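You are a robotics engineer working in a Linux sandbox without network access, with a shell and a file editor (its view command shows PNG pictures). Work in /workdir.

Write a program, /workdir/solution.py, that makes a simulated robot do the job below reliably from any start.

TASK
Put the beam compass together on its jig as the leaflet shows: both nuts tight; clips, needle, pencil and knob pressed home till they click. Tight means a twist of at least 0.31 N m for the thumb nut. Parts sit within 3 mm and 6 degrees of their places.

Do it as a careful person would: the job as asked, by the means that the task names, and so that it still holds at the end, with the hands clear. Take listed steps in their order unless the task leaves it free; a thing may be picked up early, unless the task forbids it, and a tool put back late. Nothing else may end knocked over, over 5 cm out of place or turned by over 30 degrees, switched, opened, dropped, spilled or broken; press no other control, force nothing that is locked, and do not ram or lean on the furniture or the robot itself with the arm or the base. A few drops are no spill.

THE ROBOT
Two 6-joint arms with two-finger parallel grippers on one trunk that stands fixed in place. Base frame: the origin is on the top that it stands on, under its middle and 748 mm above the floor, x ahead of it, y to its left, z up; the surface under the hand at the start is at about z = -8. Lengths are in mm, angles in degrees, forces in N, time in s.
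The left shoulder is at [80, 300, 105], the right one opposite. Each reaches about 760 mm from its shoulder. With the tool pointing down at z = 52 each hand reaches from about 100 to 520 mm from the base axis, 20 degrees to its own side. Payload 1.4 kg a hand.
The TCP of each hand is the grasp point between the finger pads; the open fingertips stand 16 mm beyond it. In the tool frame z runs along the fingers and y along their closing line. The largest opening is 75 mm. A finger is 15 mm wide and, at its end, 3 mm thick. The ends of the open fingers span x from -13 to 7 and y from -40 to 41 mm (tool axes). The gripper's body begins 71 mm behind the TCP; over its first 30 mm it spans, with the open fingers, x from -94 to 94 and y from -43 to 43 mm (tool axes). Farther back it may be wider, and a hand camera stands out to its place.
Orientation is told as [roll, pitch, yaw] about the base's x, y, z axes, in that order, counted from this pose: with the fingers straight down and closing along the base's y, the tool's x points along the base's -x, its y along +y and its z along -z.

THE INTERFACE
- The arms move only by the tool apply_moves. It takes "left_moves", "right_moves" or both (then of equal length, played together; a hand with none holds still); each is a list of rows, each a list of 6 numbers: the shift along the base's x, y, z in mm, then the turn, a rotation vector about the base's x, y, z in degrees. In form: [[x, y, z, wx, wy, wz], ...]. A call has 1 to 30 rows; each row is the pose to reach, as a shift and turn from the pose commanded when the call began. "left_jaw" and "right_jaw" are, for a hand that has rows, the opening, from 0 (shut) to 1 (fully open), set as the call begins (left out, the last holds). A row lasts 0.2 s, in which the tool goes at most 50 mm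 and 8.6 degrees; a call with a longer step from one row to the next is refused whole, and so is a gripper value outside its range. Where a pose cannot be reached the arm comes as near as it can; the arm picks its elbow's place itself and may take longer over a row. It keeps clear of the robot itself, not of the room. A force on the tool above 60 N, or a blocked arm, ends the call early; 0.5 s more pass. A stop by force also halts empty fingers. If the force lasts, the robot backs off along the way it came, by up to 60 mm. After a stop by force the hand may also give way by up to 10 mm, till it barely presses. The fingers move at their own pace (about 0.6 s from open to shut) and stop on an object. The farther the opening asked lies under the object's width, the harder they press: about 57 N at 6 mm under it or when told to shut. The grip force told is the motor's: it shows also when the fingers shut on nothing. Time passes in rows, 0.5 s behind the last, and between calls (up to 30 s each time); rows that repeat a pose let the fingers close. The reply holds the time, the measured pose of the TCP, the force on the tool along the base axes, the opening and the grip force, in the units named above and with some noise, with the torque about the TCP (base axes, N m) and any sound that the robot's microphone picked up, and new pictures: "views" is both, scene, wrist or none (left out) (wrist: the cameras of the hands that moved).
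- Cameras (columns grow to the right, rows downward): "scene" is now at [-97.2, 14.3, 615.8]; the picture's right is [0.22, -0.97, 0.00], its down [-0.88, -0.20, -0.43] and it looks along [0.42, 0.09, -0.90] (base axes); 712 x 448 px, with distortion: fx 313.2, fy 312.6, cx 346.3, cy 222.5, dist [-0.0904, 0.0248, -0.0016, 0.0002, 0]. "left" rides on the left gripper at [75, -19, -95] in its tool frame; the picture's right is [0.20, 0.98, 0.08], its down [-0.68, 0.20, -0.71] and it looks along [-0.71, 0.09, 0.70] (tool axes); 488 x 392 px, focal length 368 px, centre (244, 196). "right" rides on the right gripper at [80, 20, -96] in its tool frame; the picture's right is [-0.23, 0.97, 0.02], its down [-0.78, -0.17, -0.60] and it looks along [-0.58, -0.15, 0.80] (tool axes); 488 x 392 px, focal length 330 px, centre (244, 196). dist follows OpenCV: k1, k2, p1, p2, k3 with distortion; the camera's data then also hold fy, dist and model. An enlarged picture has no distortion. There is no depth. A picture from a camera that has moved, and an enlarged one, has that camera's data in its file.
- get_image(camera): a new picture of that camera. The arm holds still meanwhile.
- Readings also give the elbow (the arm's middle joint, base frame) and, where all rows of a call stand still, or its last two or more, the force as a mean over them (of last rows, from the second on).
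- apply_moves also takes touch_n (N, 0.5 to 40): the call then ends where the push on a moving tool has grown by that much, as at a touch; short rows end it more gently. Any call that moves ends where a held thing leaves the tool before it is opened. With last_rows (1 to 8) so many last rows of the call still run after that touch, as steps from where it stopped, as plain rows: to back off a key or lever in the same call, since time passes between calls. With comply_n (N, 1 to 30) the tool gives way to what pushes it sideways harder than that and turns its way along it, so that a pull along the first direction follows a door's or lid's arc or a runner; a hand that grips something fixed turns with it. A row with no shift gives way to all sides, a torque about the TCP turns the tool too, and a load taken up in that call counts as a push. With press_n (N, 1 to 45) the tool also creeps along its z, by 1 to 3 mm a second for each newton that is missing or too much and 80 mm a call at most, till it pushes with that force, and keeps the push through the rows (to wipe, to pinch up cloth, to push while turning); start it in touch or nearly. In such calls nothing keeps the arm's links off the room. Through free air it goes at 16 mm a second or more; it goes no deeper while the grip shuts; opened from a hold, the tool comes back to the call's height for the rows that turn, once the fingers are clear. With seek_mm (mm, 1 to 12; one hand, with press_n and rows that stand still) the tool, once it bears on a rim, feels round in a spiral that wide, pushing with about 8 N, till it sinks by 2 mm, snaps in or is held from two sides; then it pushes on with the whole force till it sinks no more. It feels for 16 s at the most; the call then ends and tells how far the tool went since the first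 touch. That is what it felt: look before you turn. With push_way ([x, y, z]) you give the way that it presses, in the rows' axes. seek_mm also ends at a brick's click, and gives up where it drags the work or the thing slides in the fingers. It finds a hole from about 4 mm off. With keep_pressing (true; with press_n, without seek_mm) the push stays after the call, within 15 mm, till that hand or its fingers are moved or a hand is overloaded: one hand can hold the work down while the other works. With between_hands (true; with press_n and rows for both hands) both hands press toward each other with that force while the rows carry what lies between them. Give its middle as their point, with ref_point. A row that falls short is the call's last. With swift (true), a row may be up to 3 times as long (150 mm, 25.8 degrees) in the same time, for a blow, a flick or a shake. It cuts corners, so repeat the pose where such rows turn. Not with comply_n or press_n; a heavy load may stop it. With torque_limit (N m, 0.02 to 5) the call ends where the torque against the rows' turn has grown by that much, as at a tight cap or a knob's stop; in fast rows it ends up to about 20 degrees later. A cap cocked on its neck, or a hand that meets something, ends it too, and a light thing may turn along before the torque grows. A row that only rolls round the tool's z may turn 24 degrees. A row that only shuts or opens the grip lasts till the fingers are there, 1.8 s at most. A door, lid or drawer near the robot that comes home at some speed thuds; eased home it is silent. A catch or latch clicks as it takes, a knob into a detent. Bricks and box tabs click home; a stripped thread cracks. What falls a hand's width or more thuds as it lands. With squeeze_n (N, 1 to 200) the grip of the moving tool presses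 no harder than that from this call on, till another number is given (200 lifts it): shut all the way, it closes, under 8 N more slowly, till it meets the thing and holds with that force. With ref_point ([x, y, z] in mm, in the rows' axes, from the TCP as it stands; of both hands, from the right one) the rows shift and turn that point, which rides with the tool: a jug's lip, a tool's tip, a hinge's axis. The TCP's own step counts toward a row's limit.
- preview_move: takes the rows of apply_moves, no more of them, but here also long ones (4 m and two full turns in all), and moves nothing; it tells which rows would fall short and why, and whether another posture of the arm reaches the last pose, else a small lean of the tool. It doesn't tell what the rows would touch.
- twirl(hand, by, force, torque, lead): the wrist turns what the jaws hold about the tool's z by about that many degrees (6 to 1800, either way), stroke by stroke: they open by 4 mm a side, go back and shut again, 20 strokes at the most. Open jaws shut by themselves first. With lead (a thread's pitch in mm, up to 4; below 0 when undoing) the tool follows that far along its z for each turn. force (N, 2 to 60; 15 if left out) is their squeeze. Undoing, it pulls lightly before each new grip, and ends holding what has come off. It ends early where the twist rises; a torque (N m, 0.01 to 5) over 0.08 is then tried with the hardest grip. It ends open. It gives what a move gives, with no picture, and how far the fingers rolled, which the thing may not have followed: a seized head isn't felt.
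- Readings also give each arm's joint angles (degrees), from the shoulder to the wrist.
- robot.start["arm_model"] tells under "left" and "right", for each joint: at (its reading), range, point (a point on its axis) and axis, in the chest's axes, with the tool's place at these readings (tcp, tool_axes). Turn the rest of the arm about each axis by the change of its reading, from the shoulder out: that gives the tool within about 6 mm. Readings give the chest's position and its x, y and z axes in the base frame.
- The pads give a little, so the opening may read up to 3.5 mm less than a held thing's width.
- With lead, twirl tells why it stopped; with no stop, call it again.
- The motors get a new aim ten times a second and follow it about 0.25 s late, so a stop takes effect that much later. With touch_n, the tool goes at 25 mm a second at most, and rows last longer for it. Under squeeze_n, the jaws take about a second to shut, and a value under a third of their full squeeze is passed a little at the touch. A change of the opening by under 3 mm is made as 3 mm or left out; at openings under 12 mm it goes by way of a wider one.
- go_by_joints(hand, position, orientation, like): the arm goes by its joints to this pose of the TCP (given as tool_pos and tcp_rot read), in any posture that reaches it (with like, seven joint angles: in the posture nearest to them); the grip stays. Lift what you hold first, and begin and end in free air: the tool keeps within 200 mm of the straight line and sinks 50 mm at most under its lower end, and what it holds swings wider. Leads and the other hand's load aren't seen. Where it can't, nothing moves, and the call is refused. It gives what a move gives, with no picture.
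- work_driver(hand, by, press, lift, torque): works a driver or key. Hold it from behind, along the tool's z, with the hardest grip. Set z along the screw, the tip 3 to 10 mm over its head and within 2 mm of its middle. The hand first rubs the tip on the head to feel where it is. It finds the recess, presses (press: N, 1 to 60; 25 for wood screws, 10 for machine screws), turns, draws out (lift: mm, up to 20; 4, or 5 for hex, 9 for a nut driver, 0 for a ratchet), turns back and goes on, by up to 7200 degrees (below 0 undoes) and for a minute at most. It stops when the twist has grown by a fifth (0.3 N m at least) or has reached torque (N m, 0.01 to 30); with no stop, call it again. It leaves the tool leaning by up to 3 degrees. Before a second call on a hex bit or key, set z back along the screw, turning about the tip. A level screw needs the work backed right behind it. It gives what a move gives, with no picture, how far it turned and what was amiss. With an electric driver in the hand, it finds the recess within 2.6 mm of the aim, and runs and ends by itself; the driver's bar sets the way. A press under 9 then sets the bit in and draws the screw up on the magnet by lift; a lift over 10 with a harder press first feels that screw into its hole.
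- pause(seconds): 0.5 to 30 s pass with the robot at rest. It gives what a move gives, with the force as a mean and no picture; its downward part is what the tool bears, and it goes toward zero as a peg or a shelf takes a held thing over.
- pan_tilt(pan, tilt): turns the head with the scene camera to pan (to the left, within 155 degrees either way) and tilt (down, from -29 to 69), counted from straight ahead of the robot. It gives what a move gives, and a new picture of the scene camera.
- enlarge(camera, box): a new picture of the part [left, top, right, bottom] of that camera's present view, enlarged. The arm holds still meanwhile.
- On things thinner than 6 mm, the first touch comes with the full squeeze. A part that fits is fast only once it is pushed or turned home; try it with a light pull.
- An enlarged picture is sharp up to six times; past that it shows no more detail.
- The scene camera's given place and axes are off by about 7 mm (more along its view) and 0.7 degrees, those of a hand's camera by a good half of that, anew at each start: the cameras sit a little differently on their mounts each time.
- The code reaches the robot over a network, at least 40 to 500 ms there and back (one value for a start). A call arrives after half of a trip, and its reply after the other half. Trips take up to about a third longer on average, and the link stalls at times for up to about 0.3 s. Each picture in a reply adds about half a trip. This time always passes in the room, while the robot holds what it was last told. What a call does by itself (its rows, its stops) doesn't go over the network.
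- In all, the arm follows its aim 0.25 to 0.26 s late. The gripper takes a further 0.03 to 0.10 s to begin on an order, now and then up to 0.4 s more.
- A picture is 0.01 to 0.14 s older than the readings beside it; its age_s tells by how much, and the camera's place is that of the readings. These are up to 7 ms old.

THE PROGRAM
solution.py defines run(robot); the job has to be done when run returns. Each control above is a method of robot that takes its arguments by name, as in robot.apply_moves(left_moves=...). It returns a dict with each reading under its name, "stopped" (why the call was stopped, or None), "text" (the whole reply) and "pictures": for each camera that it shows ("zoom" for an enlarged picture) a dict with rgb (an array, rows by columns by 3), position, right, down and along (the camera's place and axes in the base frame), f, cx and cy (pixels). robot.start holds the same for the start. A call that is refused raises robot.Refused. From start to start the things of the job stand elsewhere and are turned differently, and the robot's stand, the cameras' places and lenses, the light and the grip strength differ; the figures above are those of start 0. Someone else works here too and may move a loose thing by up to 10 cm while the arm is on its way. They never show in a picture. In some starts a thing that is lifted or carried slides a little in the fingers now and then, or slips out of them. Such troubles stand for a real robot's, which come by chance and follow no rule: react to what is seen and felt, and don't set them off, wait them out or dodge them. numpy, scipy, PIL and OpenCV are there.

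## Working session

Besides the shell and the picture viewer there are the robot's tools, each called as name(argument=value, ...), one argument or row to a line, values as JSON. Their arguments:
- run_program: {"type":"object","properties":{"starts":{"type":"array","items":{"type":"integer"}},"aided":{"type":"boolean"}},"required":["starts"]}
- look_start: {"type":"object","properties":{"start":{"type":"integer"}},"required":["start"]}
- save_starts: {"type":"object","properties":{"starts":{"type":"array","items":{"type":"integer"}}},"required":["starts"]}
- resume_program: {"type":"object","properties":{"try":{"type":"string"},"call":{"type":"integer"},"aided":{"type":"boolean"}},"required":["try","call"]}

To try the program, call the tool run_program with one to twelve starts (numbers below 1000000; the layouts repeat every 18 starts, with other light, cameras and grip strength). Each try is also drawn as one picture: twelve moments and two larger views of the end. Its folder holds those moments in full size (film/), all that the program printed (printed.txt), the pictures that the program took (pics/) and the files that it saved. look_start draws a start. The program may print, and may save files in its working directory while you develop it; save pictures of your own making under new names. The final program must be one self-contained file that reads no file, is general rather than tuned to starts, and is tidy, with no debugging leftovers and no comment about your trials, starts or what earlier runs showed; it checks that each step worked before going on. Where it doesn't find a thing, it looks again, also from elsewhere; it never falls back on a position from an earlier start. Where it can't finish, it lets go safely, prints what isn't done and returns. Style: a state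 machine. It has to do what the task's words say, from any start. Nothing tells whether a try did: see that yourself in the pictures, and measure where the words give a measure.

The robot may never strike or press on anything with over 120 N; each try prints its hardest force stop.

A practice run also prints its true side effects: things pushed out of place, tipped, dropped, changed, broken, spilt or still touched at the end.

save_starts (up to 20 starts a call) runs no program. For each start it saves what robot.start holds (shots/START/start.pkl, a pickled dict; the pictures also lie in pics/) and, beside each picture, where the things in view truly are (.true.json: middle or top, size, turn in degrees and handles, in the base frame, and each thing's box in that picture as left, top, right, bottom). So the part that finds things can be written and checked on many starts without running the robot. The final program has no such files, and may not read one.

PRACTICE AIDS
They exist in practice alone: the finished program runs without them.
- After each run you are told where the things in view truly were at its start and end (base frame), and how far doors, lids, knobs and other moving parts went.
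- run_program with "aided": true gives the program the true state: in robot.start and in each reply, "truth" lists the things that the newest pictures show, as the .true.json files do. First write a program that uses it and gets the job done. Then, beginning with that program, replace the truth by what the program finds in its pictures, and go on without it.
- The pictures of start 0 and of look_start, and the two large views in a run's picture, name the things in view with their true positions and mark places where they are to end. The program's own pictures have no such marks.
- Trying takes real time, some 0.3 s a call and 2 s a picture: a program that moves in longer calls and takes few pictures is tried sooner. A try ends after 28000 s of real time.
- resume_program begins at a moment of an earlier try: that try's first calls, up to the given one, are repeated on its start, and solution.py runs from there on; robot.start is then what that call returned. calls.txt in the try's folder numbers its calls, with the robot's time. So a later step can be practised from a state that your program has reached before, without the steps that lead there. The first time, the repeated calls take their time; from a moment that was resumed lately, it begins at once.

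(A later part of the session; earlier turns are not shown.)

View /workdir/tmp/a.png

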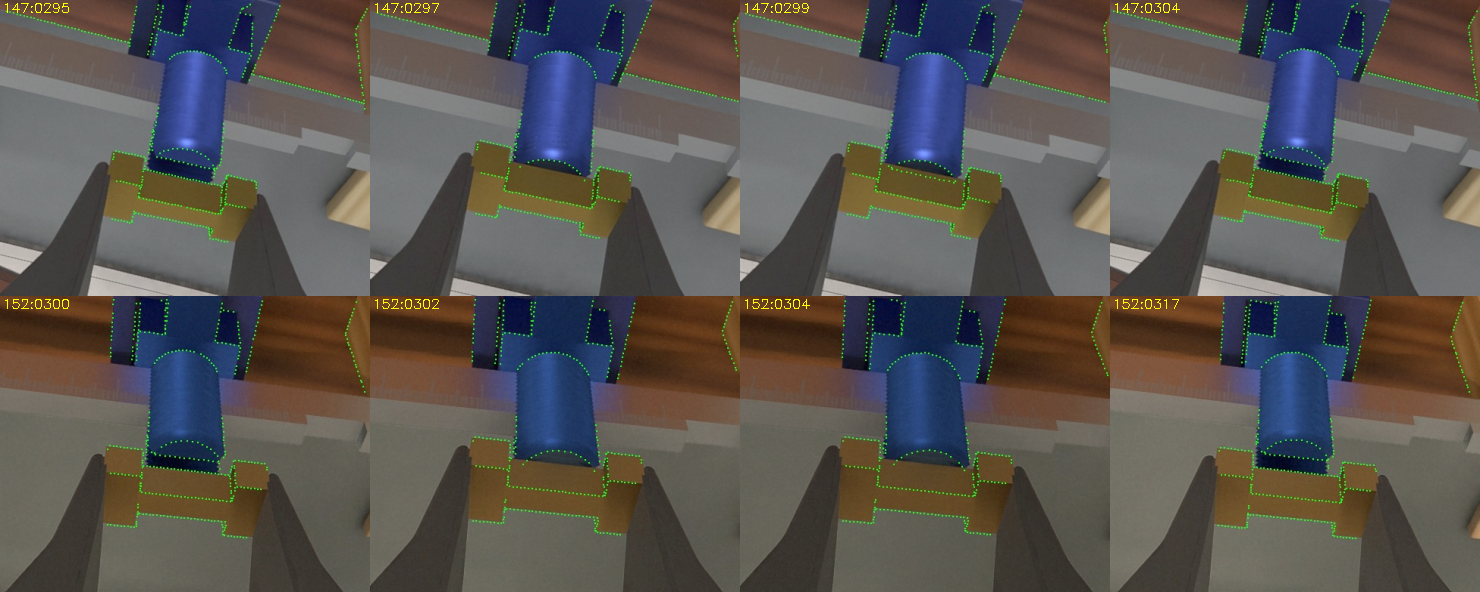

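```bash
cd /workdir && wc -l src/*.py && cat src/k_job.py
```

```text
   144 src/a_geometry.py
   129 src/b_shapes.py
   206 src/c_parts.py
   255 src/d_vision.py
   233 src/e_belief.py
   344 src/f_eyes.py
   367 src/g_arms.py
   273 src/h_planner.py
   126 src/i_assembly.py
   330 src/j_hands.py
   371 src/k_job.py
  2778 total


# --------------------------------------------------------------------------- the state machine

MOST_SETBACKS = 10
PRESSING_ROOM = Shape([box(45, 100, (80, 300), "paper")], spacing=100)
KIT = {"jig": JIG, "leaflet": LEAFLET, "beam board": BEAM_BOARD, "needle head": NEEDLE_HEAD, "pencil head": PENCIL_HEAD,
       "pencil": PENCIL, "needle": NEEDLE, "pad 1": PAD, "pad 2": PAD, "nut 1": NUT, "nut 2": NUT,
       "clip 1": CLIP, "clip 2": CLIP, "knob": KNOB, "beam": BEAM, "head board": HEAD_BOARD}
BOARD_SEATS = {BEAM: [(48, 0, 17.3)], **dict.fromkeys((NEEDLE, PENCIL), [(-47.3, -117.1, 12), (3.2, -117.1, 12)])}


class State(Enum):
    """Each state's value names the method of Job that does its work and returns the next state."""
    CLEAR_VIEW = "clear_view"
    CHOOSE_STEP = "choose_step"
    SURVEY = "survey"
    CALIBRATE = "calibrate"
    LOCATE = "locate"
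    APPROACH = "approach"
    PLAN = "plan"
    TAKE = "take"
    CARRY = "carry"
    SET_DOWN = "set_down"
    HAND_OVER = "hand_over"
    PUT_BACK = "put_back"
    INSERT = "insert"
    PLACE = "place"
    SCREW = "screw"
    BRACE = "brace"
    PRESS = "press"
    VERIFY = "verify"
    STAND_UP = "stand_up"
    RECOVER = "recover"
    INSPECT = "inspect"
    REPORT = "report"
    DONE = None


@dataclass
class Attempt:
    """What has happened so far in the present step."""
    setbacks: list = field(default_factory=list)
    refuted: list = field(default_factory=list)
    shunned: list = field(default_factory=list)
    stops: int = 0
    origin: np.ndarray = None
    second_chance: bool = False


class Job:
    def __init__(self, robot):
        self.link = Link(robot)
        self.things = {name: Thing(name, kind) for name, kind in KIT.items()}
        self.jig = self.things["jig"]
        self.belief = Belief(list(self.things.values()))
        self.eyes = Eyes(self.link, self.belief)
        self.finder = Finder(self.eyes, self.jig)
        self.room = Room(self.belief, self.eyes, self.jig)
        self.assembly = Assembly(self.things, self.belief, self.eyes)
        self.hands = {name: Hand(Arm(name, self.link, self.belief, self.room), self.eyes, self.assembly)
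                      for name in HANDS}
        self.state, self.todo, self.uncalibrated = State.CLEAR_VIEW, list(STEPS), list(HANDS)
        self.hand, self.move, self.attempt, self.upright = self.hands["left"], None, Attempt(), True

    @property
    def step(self):
        return (self.todo or STEPS[-1:])[0]

    @property
    def part(self):
        return self.things[self.step.part]

    def other(self, hand):
        return self.hands[HANDS[hand.name == "left"]]

    def run(self):
        while self.state is not State.DONE:
            try:
                self.state = getattr(self, self.state.value)()
            except Trouble as trouble:
                print(f"{self.state.name}: {trouble}")
                self.attempt.setbacks.append(trouble)
                self.state = State.RECOVER if len(self.attempt.setbacks) <= MOST_SETBACKS + 3 else State.REPORT

    def hands_near(self, point):
        return sorted(self.hands.values(), key=lambda hand: length(ARM_FOOT[hand.name] - point))

    def park_hands(self):
        for hand in self.hands.values():
            hand.park()

    def reachable(self, name, tool):
        other = self.other(self.hands[name])
        if not other.arm.held():
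            other.park()
        return self.hands[name].arm.reaches(tool)

    def seek(self, thing, camera="scene", cells=None, likely=()):
        """Searches for a thing: on its seats on the beam board, then outward from where it was last known."""
        board = self.things["beam board"]
        seats = BOARD_SEATS.get(thing.kind, []) if board.located else []
        likely = [*likely, *(self.belief.pose(board) @ frame(np.array(seat) * self.belief.scale, Z * 90) for seat in seats)]
        cells = cells or cells_near(thing.hint)[:9 if thing.kind.grips and len(self.attempt.setbacks) < 2 else None]
        return self.finder.find(camera, thing, cells, likely, self.attempt.refuted)

    def seek_by_hand(self, thing, likely=()):
        """Searches with the hands' cameras, which see behind what stands in the scene camera's way."""
        for cell in [thing.hint * (1, 1, 0), *cells_near(thing.hint)[:6]]:
            for hand in self.hands_near(cell):
                self.other(hand).park()
                self.finder.tiles.clear()
                if hand.view(cell, 330) and self.seek(thing, hand.name, [cell], likely):
                    return True
        return False

    def confirm_from_afar(self, spot, pose):
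        for hand in self.hands_near(spot):
            self.other(hand).park()
            if hand.view(spot, 220) and self.finder.confirm(hand.name, self.part, pose):
                self.hand = hand
                return True
        return False

    def adopt(self, move):
        if move is None:
            raise Unreachable(self.part)
        self.move, self.hand = move, self.hands[move.hand]

    def next_move(self, leeway, giver=None):
        planner = Planner(self.room, self.part, self.step.lift, self.attempt.shunned)
        return planner.first_move(self.assembly.seat(self.step), self.step.fastening == "screw", leeway,
                                  self.attempt.stops, self.reachable, giver)

    def clear_view(self):
        for hand in self.hands.values():
            hand.arm.relax()
            hand.arm.follow([hand.arm.raised(hand.arm.joints, 150), PARKED[hand.name]], 30)
        return State.CHOOSE_STEP

    def choose_step(self):
        if len(self.attempt.setbacks) > MOST_SETBACKS:
            self.park_hands()
            return State.REPORT
        if not self.jig.located:
            return State.SURVEY
        if self.uncalibrated:
            return State.CALIBRATE
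        if not self.upright:
            return State.STAND_UP
        return State.LOCATE if self.todo else State.INSPECT

    def survey(self):
        """Finds the jig and everything around it."""
        self.park_hands()
        self.finder.tiles.clear()
        self.eyes.turn_head(self.jig.hint)
        self.eyes.balance("scene")
        if not (self.seek(self.jig) or self.seek_by_hand(self.jig)):
            raise Trouble("the jig was not found")
        leaflet = self.things["leaflet"]
        behind = self.belief.pose(self.jig) @ LEAFLET.resting(LEAFLET.rests[0][0], 0, 275 * Y, 1)
        self.belief.put(leaflet, behind, spread((40, 40, 3), (0.5, 0.5, 5)))
        self.eyes.look("scene", [leaflet], border=40)
        for thing in self.things.values():
            if not thing.located:
                side = -1 if re.search("head|pad|nut", thing.name) else 1
                thing.hint = carry(self.belief.pose(self.jig), 250 * side * X)
                (self.finder.trace_board if thing.name == "head board" else self.seek)(thing)
        return State.CHOOSE_STEP

    def calibrate(self):
        self.park_hands()
        self.hands[self.uncalibrated[0]].calibrate()
        self.uncalibrated.pop(0)
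        return State.CHOOSE_STEP

    def locate(self):
        """Makes sure of the jig's place and the part's, and after a setback of the boards' too."""
        boards = [thing for thing in self.belief.located() if thing.kind.fittings and self.attempt.setbacks]
        for thing in (self.jig, *boards, self.part):
            if thing.located and self.eyes.look("scene", [thing], border=30) == [False]:
                self.belief.lose(thing)
        if not all(thing.located for thing in (self.jig, *boards)):
            return State.SURVEY
        if not self.part.located:
            self.park_hands()
            self.finder.tiles.clear()
            likely = [self.assembly.seat(self.step) @ frame(Z * self.step.rest)] if self.attempt.origin is not None else []
            if not (self.seek(self.part, likely=likely) or self.seek_by_hand(self.part, likely)):
                self.attempt.refuted.clear()
                raise Trouble(f"the {self.part.name} was not found")
        return State.APPROACH

    def approach(self):
        """Takes a close look at the part, which a former try may have left on its seat."""
        move, spot = self.next_move(leeway=15), self.eyes.corners(self.part).mean(axis=0)
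        pose = self.belief.pose(self.part)
        if move:
            self.adopt(move)
            self.hand.approach(self.part, move)
        if not (move and self.hand.sees(self.part) and self.finder.confirm(self.hand.name, self.part, pose)
                or self.confirm_from_afar(spot, pose)):
            self.belief.lose(self.part)
            self.attempt.refuted.append(spot)
            raise Trouble(f"the {self.part.name} is not where it was")
        if self.assembly.entered(self.step) and self.step.fastening == "press":
            return State.VERIFY
        if self.assembly.seated(self.step) and self.step.fastening == "place":
            return State.VERIFY
        self.finder.settle(self.part)
        return State.PLAN

    def plan(self):
        self.adopt(self.next_move(leeway=2 + len(self.attempt.setbacks)))
        return State.CARRY if self.part.carrier in HANDS else State.TAKE

    def take(self):
        self.hand.grip(self.part, self.move)
        if self.assembly.entered(self.step) and self.step.fastening == "screw":
            return State.SCREW
        tool = self.hand.arm.pose
        self.attempt.origin = moved(tool, (self.belief.pose(self.part) - tool)[:3, 3] * (1, 1, 0))
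        self.attempt.second_chance = True
        self.hand.lift(self.part, self.step.lift)
        return State.PLAN

    def carry(self):
        self.hand.hover(moved(self.move.target, Z * self.step.lift) @ inverse(self.part.pose), 25)
        self.hand.inspect_grip(self.part)
        return State(self.move.ending)

    def set_down(self):
        self.hand.set_down(self.part, self.move)
        self.attempt.stops += 1
        if self.attempt.stops > 3:
            raise Trouble(f"the {self.step.part} was set down too often")
        return State.CHOOSE_STEP

    def hand_over(self):
        giver = self.hand
        self.attempt.stops += 1
        self.adopt(self.next_move(leeway=0.1, giver=giver.name))
        self.hand.grip(self.part, self.move)
        if not self.hand.holds():
            raise Trouble(f"the {self.hand.name} hand missed the {self.step.part}")
        giver.let_go(self.part, 50, self.hand.name)
        self.hand.lift(self.part, 10)
        return State.PLAN

    def put_back(self):
        """Brings the part back to its spot, with the tool as high and as turned as when it took it."""
        pose = self.attempt.origin @ self.part.pose
        self.move.target = self.move.place = moved(pose, (self.attempt.origin - pose)[:3, 3] * (1, 1, 0))
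        self.hand.hover(moved(self.move.target, Z * self.step.lift) @ inverse(self.part.pose), 25)
        return State.SET_DOWN

    def insert(self):
        """After a setback the other hand's camera watches too, and the hand feels around for longer."""
        self.link.clicked, helper = False, self.other(self.hand)
        if self.attempt.setbacks and helper.view(self.assembly.nose(self.step), 240):
            self.hand.insert(self.step, [helper.name], (0, 0, Y, -Y, X, -X, Z, -Z))
            helper.park()
        else:
            self.hand.insert(self.step, [], (0, 0, Y, -Y))
        return State.SCREW if self.step.fastening == "screw" else State.PLACE

    def place(self):
        self.hand.lower(self.step)
        self.hand.let_go(self.part, self.move.standoff, self.jig)
        return State.VERIFY

    def screw(self):
        self.hand.screw(self.step)
        return State.VERIFY

    def brace(self):
        """The far hand takes hold of the beam."""
        presser, beam = self.hands[self.step.presser], self.things["beam"]
        presser.park()
        self.upright = False
        kept_free = PRESSING_ROOM, self.assembly.seat(self.step) @ frame(Z * self.part.kind.grips[0][0][2]), 1
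        self.adopt(Planner(self.room, beam).pushing_grips(self.other(presser).name, [kept_free])[0])
        self.hand.grip(beam, self.move)
        return State.PRESS

    def press(self):
        helper, arm = self.hand, self.other(self.hand).arm
        neighbours = [(shape, pose, 1) for shape, pose in self.eyes.body(helper.name)]
        moves = Planner(self.room, self.part, 0, self.attempt.shunned).pushing_grips(arm.hand, neighbours)
        self.adopt(next((move for force, extra in ((36, 3), (26, 12)) for move in moves if move.cost < moves[0].cost + extra
                         and arm.can_push(self.belief.pose(self.part) @ move.tool, move.standoff, force)), moves[0]))
        self.hand.grip(self.part, self.move)
        self.hand.press(self.step, helper)
        self.hand.let_go(self.part, self.move.standoff, self.jig)
        helper.let_go(self.things["beam"], 25, self.jig)
        if not self.link.clicked:
            raise Trouble(f"the {self.step.part} did not click")
        return State.VERIFY

    def verify(self):
        """A pressed part is home once it has clicked; any other has to be seen on its seat."""
        step = self.step
        pressed = step.fastening == "press" and self.link.clicked
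        unpressed = step.fastening == "press" and not pressed
        self.assembly.unsettle()
        for height in (step.rest * unpressed, self.assembly.height(step)):
            self.assembly.expect(step, height)
            if self.assembly.watch(step, self.hand.name, "scene") is not False or pressed:
                break
        else:
            raise Missing(self.part)
        if unpressed:
            return State.BRACE
        if not (pressed or self.assembly.seated(step)):
            raise Trouble(f"the {step.part} does not sit well")
        self.todo.pop(0)
        self.attempt, self.link.clicked = Attempt(), False
        return State.CHOOSE_STEP

    def stand_up(self):
        """With its points in front the compass tips easily. Where it has, a hand stands it up again."""
        self.park_hands()
        self.upright = not self.assembly.tipped()
        if not self.upright:
            self.attempt.setbacks.append(Trouble("the compass has tipped"))
            for step in STEPS[:len(STEPS) - len(self.todo)]:
                self.assembly.expect(step)
            beam, hand = self.things["beam"], HANDS[len(self.attempt.setbacks) % 2]
            self.adopt(Planner(self.room, beam).pushing_grips(hand, spares=(32, 24))[0])
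            self.hand.stand_up(beam, self.move)
        return State.CHOOSE_STEP

    def recover(self):
        """Frees the hands from the work, and goes on from what is still in them."""
        trouble = self.attempt.setbacks[-1]
        self.upright &= self.step.fastening != "press"
        if len(self.attempt.setbacks) > 1 or not isinstance(trouble, Missing):
            self.attempt.shunned.append((self.hand.name, self.hand.arm.joints))
        for hand in [each for each in (self.hand, self.other(self.hand)) if not each.withdraw(self.step.lift)]:
            if not hand.withdraw(self.step.lift):
                raise Trouble(f"the {hand.name} hand does not come free")
        if self.part.located and self.part.carrier in HANDS:
            self.hand = self.hands[self.part.carrier]
            hopeful, self.attempt.second_chance = self.attempt.second_chance and not isinstance(trouble, Missing), False
            return State.PLAN if hopeful and len(self.attempt.setbacks) <= MOST_SETBACKS else State.PUT_BACK
        if isinstance(trouble, Missing) and trouble.thing is self.part and self.part.located:
            if isinstance(trouble, Unreachable):
                self.attempt.refuted.append(self.eyes.corners(self.part).mean(axis=0))
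            self.belief.lose(self.part)
        return State.CHOOSE_STEP

    def inspect(self):
        """Looks the finished compass over, with each hand's camera in turn."""
        for hand in self.hands.values():
            self.other(hand).park()
            if hand.view(self.assembly.seat(STEPS[2])[:3, 3], 300):
                self.assembly.unsettle()
                for step in STEPS:
                    self.assembly.watch(step, hand.name)
        self.park_hands()
        self.todo = [step for step in STEPS if not self.assembly.seated(step, 2)]
        return State.REPORT

    def report(self):
        print("Not done: " + ", ".join(step.part for step in self.todo) if self.todo else "The compass is assembled.")
        return State.DONE


def run(robot):
    Job(robot).run()
```

```bash
cd /workdir && cat src/j_hands.py
```

```text
# --------------------------------------------------------------------------- handling

TIGHT_TORQUE = 0.7  # N m as read, which includes the wrist's friction
SEATED_TORQUE = 0.2
FULL_SQUEEZE, LIGHT_SQUEEZE = 200, 20


def tolerance(axes, shifts, turns):
    return np.kron(np.eye(2), axes[:3, :3]) @ np.sqrt(spread(shifts, turns))


class Hand:
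    """What one arm can do, guided by its camera."""

    def __init__(self, arm, eyes, assembly):
        self.arm, self.eyes, self.assembly = arm, eyes, assembly
        self.name, self.link, self.belief, self.room = arm.hand, arm.link, arm.belief, arm.room

    @property
    def parked(self):
        return np.abs(self.arm.joints - PARKED[self.name]).max() < 5

    def park(self):
        if not self.parked:
            self.arm.travel(PARKED[self.name])

    def withdraw(self, lift):
        """Ends every push, and lifts what the hand carries or else lets go and parks. False where that fails."""
        arm = self.arm
        try:
            arm.relax()
            if arm.held() and self.holds():
                arm.slide(moved(arm.pose, Z * lift), 6)
                return True
            for thing in arm.held():
                self.belief.lose(thing)
            if not self.parked:
                arm.set_jaw(arm.opening + 11 * self.holds())
                arm.slide(arm.pose @ frame(-Z * 30), 6)
                self.park()
        except Trouble:
            return False
        return True

    def hover(self, tool, height, opening=None):
        """Goes to a place over a tool pose, higher than asked if there is no room."""
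        joints = self.belief.joints_to_reach(self.name, tool)[0]
        places = [self.arm.raised(joints, height + more) for more in (0, 25, 50, 80)]
        self.arm.travel(places[np.minimum(self.arm.gaps(places, opening), 4).argmax()], opening)

    def sees(self, thing):
        middle = self.eyes.corners(thing).mean(axis=0)
        return self.room.sight(self.name, self.arm.joints, middle, self.room.obstacles(self.name, [thing]))[0] > 6

    def viewpoints(self, point, distance):
        """Joint angles, well clear of everything, at which the camera sees a point from that distance."""
        turns = [rotation(Z * yaw) @ rotation((roll, pitch, 0)) @ FINGERS_DOWN
                 for yaw in range(-180, 180, 20) for pitch in (-20, 0, 20, 40, 55) for roll in (-25, 0, 25)]
        ahead = carry(self.eyes.mount[self.name], unit((0, -0.15, 1)) * distance)
        tools = np.array([frame(point - turn @ ahead, turn) for turn in turns])
        joints, margins = self.belief.joints_to_reach(self.name, tools)
        joints = thinned(joints[(margins > 8) & (np.abs(joints[:, 0]) < 75)], 60)
        if len(joints):
            probes = self.room.hand_probes(self.name, WIDEST_OPENING)
            joints = joints[self.room.gaps(self.name, joints, probes, self.room.obstacles(self.name), 46) > 45]
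        return joints

    def view(self, point, distance):
        """Turns the camera to a point, if the arm can, and by choice along a free line of sight."""
        views = self.viewpoints(point, distance)
        if len(views):
            free = self.room.sight(self.name, views, point, self.room.obstacles(self.name))
            self.arm.travel(views[(np.linalg.norm(views - PARKED[self.name], axis=1) - 10 * free).argmin()], WIDEST_OPENING)
        return len(views) > 0

    def calibrate(self):
        """Shows the jig to the camera in postures that differ as much as may be."""
        arm, jig = self.arm, self.assembly.jig
        self.belief.forget_errors(self.name)
        views = np.vstack([self.viewpoints(carry(self.belief.pose(jig), 50 * Z), distance) for distance in (280, 380)])
        seen, verdicts = [arm.joints], []
        for count in range(min(7, len(views))):
            apart = np.linalg.norm(views[:, None] - np.array(seen), axis=2).min(axis=1)
            seen.append(views[apart.argmax() if count else apart.argmin()])
            arm.travel(seen[-1], 40 if count == 0 else WIDEST_OPENING)
            if count == 0:
                self.eyes.balance(self.name)
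                self.eyes.look_at_fingers(self.name)
                arm.set_jaw(WIDEST_OPENING)
            for _ in range(1 + (count < 2)):
                self.belief.doubt_errors(self.name, 0.25 * (count < 3))
                verdicts += self.eyes.look(self.name, [jig], border=40)
        if verdicts[-5:].count(False) > 1:
            raise Trouble(f"the {self.name} camera does not see the jig as it should")

    def aim(self, look, miss, allowed, tries, farthest=np.inf):
        """Looks and corrects by turns until the miss, a step and the point that it is about, is small enough.

        It leaves off where the hand is held up, rather than push on. Gives the last miss as a share of what is allowed."""
        last, futile = np.zeros(3), 0
        for count in range(tries + 1):
            look()
            step, point = miss()
            share = np.abs(np.linalg.solve(allowed, step)).max()
            last, futile = step[:3], (futile + 1) * (step[:3] @ last > 0.75 * last @ last > 4)
            if share < 1 or count == tries or futile > 2 or length(last) > farthest:
                return share
            self.arm.correct(step, point, allowed)

    def aim_tips(self, look, goal, shifts, turns, worst=2.5, farthest=np.inf):
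        def miss():
            tips = self.arm.pose @ frame(Z * FINGERTIP)
            return step_between(tips, goal() @ frame(Z * FINGERTIP)), tips[:3, 3]

        if self.aim(look, miss, tolerance(self.arm.pose, shifts, turns), 7, farthest) > worst:
            raise Trouble(f"the {self.name} hand does not get into place")

    def holds(self):
        return self.arm.opening > 2 and self.link.reading[f"{self.name}_gripper_force"] > 8

    def square(self, thing):
        """Supposes that the jaws have turned a thing flat against themselves, as surely as their opening fits that."""
        point, axis, width, _ = max(thing.kind.grips, key=lambda grip: abs(thing.pose[1, :3] @ grip[1]))
        pinch, across = frame(np.array(point) * self.belief.scale), thing.pose[:3, :3] @ axis
        pose = moved(thing.pose @ pinch, turn=turn_onto(across, Y * across[1]))
        misfit = max(abs(self.arm.opening + 0.8 - width * self.belief.scale) - 0.6, 0)
        doubt = spread((1, 0.4, 1), (0.4, 1.5, 0.4)) + min(misfit, 1) * spread(1.5, 10)
        self.belief.put(thing, moved(pose, -Y * pose[1, 3]) @ inverse(pinch), doubt, self.name)

    def inspect_grip(self, thing):
        """Sees how the thing sits in the fingers, where it may have slid."""
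        for shift, turn in ((1, 1.5), (4, 12)):
            self.belief.stir(thing, shift, turn)
            if self.holds() and self.eyes.look(self.name, [thing]) != [False]:
                return
        raise Missing(thing)

    def look_around(self, thing):
        corners = self.eyes.corners(thing)
        around = [other for other in self.belief.located() if other is not thing and other.kind.shape.clearance(
            carry(inverse(self.belief.pose(other)), corners)).min() < 80]
        for other in around:
            if other.carrier is None and other.kind is not JIG:
                self.belief.stir(other, 1.5, 0.3)
        if around:
            self.eyes.look(self.name, around, corners, 90)

    def approach(self, thing, move):
        """Hovers over a thing and looks at what lies around it."""
        self.arm.relax()
        self.hover(self.belief.pose(thing) @ move.tool @ frame(-Z * move.standoff), 45, max(move.opening, 50))
        self.look_around(thing)

    def grip(self, thing, move):
        def goal(back):
            return self.belief.pose(thing) @ move.tool @ frame(-Z * back)

        def look():
            if self.eyes.misses(self.name, thing):
                raise Missing(thing)
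            if self.belief.joints_to_reach(self.name, goal(0))[1] < 0:
                raise Trouble(f"the {self.name} hand cannot take the {thing.name} that way")

        if length(step_between(self.arm.pose, goal(move.standoff)) - 45 * np.eye(6)[2]) > 20:
            self.approach(thing, move)
            look()
        self.arm.slide(goal(move.standoff), 8, opening=move.opening)
        self.aim_tips(look, lambda: goal(move.standoff), (2, (move.opening - move.width) / 8, 2), 1.5)
        self.arm.slide(goal(0), 4)
        self.aim_tips(look, lambda: goal(0), (1.2, 1.5, 1), 1.5, worst=4, farthest=9)
        self.arm.set_jaw(0, squeeze_n=FULL_SQUEEZE)

    def lift(self, thing, height):
        self.belief.hand_over(thing, self.name)
        if thing.kind.flat:
            self.square(thing)
        self.arm.slide(moved(self.arm.pose, Z * height), 6)
        self.inspect_grip(thing)

    def let_go(self, thing, standoff, carrier):
        self.arm.set_jaw(self.arm.opening + 11)
        self.belief.hand_over(thing, carrier)
        self.arm.slide(self.arm.pose @ frame(-Z * standoff), 6)

    def set_down(self, thing, move):
        def goal(height):
            return moved(move.target, Z * height) @ inverse(thing.pose)

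        self.look_around(thing)
        self.arm.slide(goal(6), 6)
        self.aim_tips(lambda: self.look_around(thing), lambda: goal(5), (3, 3, 2.5), 2, worst=5, farthest=12)
        spot = self.belief.pose(thing)[:3, 3]
        self.arm.dip(spot, spot[2] - move.target[2, 3] + 1.5)
        self.let_go(thing, move.standoff, None)
        self.belief.put(thing, moved(move.place, (self.belief.pose(thing) - move.target)[:3, 3]), spread(3, 5))
        self.eyes.look(self.name, [thing])

    def insert(self, step, witnesses, ways):
        """Aims the held part just over its seat's mouth, a little aside in each of these ways, and dips it until it sinks."""
        arm, assembly = self.arm, self.assembly
        top, entry = step.depth * self.belief.scale, np.clip(step.entry, 3, 7)
        entered = top - min(0.35 * step.entry, 4.5)

        def look():
            if assembly.watch(step, self.name, *witnesses) is False:
                self.inspect_grip(assembly.things[step.part])

        def miss():
            nose, away = assembly.nose(step), np.r_[aside[:2], top, 0, 0, aside[2]] - assembly.offset(step)
            return np.kron(np.eye(2), assembly.seat(step)[:3, :3]) @ away - 4 * arm.lowering(nose), nose

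        assembly.watch(step, self.name, "scene")
        arm.slide(assembly.tool_for(step, top + 6), 5)
        for way in ways:
            aside = 1.3 * np.multiply(way, (*step.play[:2], min(step.play[4], 1.5)))
            assembly.watch(step, "scene")
            allowed = tolerance(assembly.seat(step), (*step.play[:2], 1), step.play[2:])
            allowed[:, 2] = 2 * arm.lowering(assembly.nose(step))
            if self.aim(look, miss, allowed, 14) > 1 and length(miss()[0][:3]) > 3.5:
                raise Trouble(f"the {step.part} does not get over its seat")
            for beyond in (1, 3):
                arm.dip(assembly.nose(step), assembly.height(step) - top + entry + beyond)
                assembly.unsettle()
                self.belief.stir(assembly.things[step.part], 0.3, 0.5)
                look()
                if assembly.height(step) < entered:
                    return
            arm.dip(assembly.nose(step), -4.5)
        raise Trouble(f"the {step.part} does not enter")

    def lower(self, step):
        """Lets the entered part down as far as it goes without force. Where it sticks, the hand leans on it and stirs."""
        def sink(height, stirring=0):
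            goal = self.assembly.tool_for(step, height)
            self.arm.slide(goal, 4, free=False)
            if stirring > 2:
                self.arm.circle(goal, stirring)
            self.belief.stir(self.assembly.things[step.part], 0.5, 0.5)
            self.assembly.unsettle()
            self.assembly.watch(step, self.name)

        for stage in np.arange(step.depth * self.belief.scale - 12, 24, -12):
            sink(stage)
        for beyond in (-1, 3, 6, 8, 10):
            sink(step.rest - beyond, 0.6 * beyond)
            slack = max(3.5, beyond * step.entry / 20 * (step.fastening == "press"))
            if self.assembly.height(step) < step.rest + (1.8 if step.base == "beam" and beyond < 8 else slack):
                return
        raise Trouble(f"the {step.part} sticks on its way down")

    def ring(self, step, height, grip):
        """Joint angles, clockwise, along the longest turn that the hand can make with this grip on the nut."""
        nut = self.assembly.seat(step) @ frame(Z * height)
        poses = np.array([nut @ frame(turn=Z * yaw) @ grip for yaw in range(360, -360, -3)])
        joints, margins = self.belief.joints_to_reach(self.name, poses)
        return max((run[1:] for run in np.split(joints, np.flatnonzero(margins < 2))), key=len)

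    def wind(self, step, grip):
        """Turns the held nut as far as the wrist goes. True once it is tight."""
        def ahead():
            ring = self.ring(step, max(self.assembly.height(step) - 1.5, -0.3), grip)
            return ring[ring[:, 5] < self.arm.joints[5] - 2]

        with contextlib.suppress(Stopped):
            while len(ahead()) > 2 and self.link.moment(self.name)[2] < SEATED_TORQUE:
                self.arm.follow(ahead()[:40], 33, free=False, squeeze_n=LIGHT_SQUEEZE, torque_limit=SEATED_TORQUE)
        for joints in ahead()[:15]:
            self.arm.play([joints] * 2, squeeze_n=FULL_SQUEEZE)
            if self.link.moment(self.name)[2] > TIGHT_TORQUE:
                self.arm.set_jaw(0)
                return True
        return False

    def screw(self, step):
        """Screws the nut down, stroke by stroke, until it is tight on its seat."""
        arm, assembly = self.arm, self.assembly
        grip = inverse(nearest_twin(NUT, self.belief.pose(assembly.things[step.part]), frame(), self.belief.scale)) @ arm.pose
        regrips = [frame(3.5 * Z, rotation(-Y * lean) @ FINGERS_DOWN) @ frame(-Z * FINGERTIP) for lean in range(0, 25, 4)]
        regrip = max(regrips, key=lambda each: min(len(self.ring(step, step.depth + 4, each)), 60))
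        for _ in range(40):
            height, start = assembly.height(step), arm.joints[5]
            assembly.expect(step, height)
            tight, grip = self.wind(step, grip), regrip
            assembly.unsettle()
            assembly.expect(step, max(height - (start - arm.joints[5]) / 240, 0))
            arm.set_jaw(56)
            if assembly.watch(step, self.name) is False:
                raise Missing(assembly.things[step.part])
            if tight and assembly.height(step) < 1.5:
                arm.slide(moved(arm.pose, Z * 22), 6)
                return
            ring = self.ring(step, assembly.height(step) + 1, grip)
            arm.follow(np.vstack([ring[ring[:, 5] > arm.joints[5]][::-1], ring[0]]), 45)
            goal = moved(self.belief.frames(self.name, ring[0])[6], -Z)
            self.aim_tips(lambda: assembly.watch(step, self.name), lambda: goal, (1.2, 2, 1.2), (2, 2, 10))
            arm.set_jaw(0, squeeze_n=LIGHT_SQUEEZE)
            arm.set_jaw(0)
        raise Trouble(f"the {step.part} does not get tight")

    def stand_up(self, beam, move):
        """Shuts the jaws where the beam belongs, which draws a tipped compass upright, and presses it onto the jig."""
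        def goal(back):
            return self.belief.pose(beam) @ move.tool @ frame(-Z * back)

        self.hover(goal(move.standoff), 45, move.opening)
        for back in (move.standoff, 0):
            self.arm.slide(goal(back), 5)
            self.aim_tips(lambda: self.eyes.look(self.name, [self.assembly.jig]), lambda: goal(back), 1.5, 1.5, worst=4)
        self.arm.set_jaw(0, squeeze_n=FULL_SQUEEZE)
        for force in (10, 0):
            self.arm.push(self.arm.motors, -force * Z)
        self.let_go(beam, move.standoff, self.assembly.jig)

    def press(self, step, helper):
        """Pushes the gripped part down ever harder until it clicks, while the helper keeps the beam from tipping."""
        across, up = self.belief.pose(self.assembly.jig)[:3, 1:3].T
        along, start, braced = np.cross(across, up), self.arm.pose, helper.arm.motors
        wrist = helper.arm.windup(braced)[:, 3:]
        for force in range(6, 49, 3):
            brace = 0.3 * force * across * (step.base != "beam") - (10 + 0.5 * force) * up
            easing = -(along @ wrist) @ (brace @ wrist) / length(along @ wrist) ** 2
            helper.arm.push(braced, brace + along * np.clip(easing, -10, 10))
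            joints = self.belief.joints_to_reach(self.name, moved(start, Z * (self.arm.pose - start)[2, 3]))[0]
            self.arm.push(joints, -force * up)
            if self.link.clicked:
                break
        for arm in (self.arm, helper.arm):
            arm.push(arm.motors, np.zeros(3))
```

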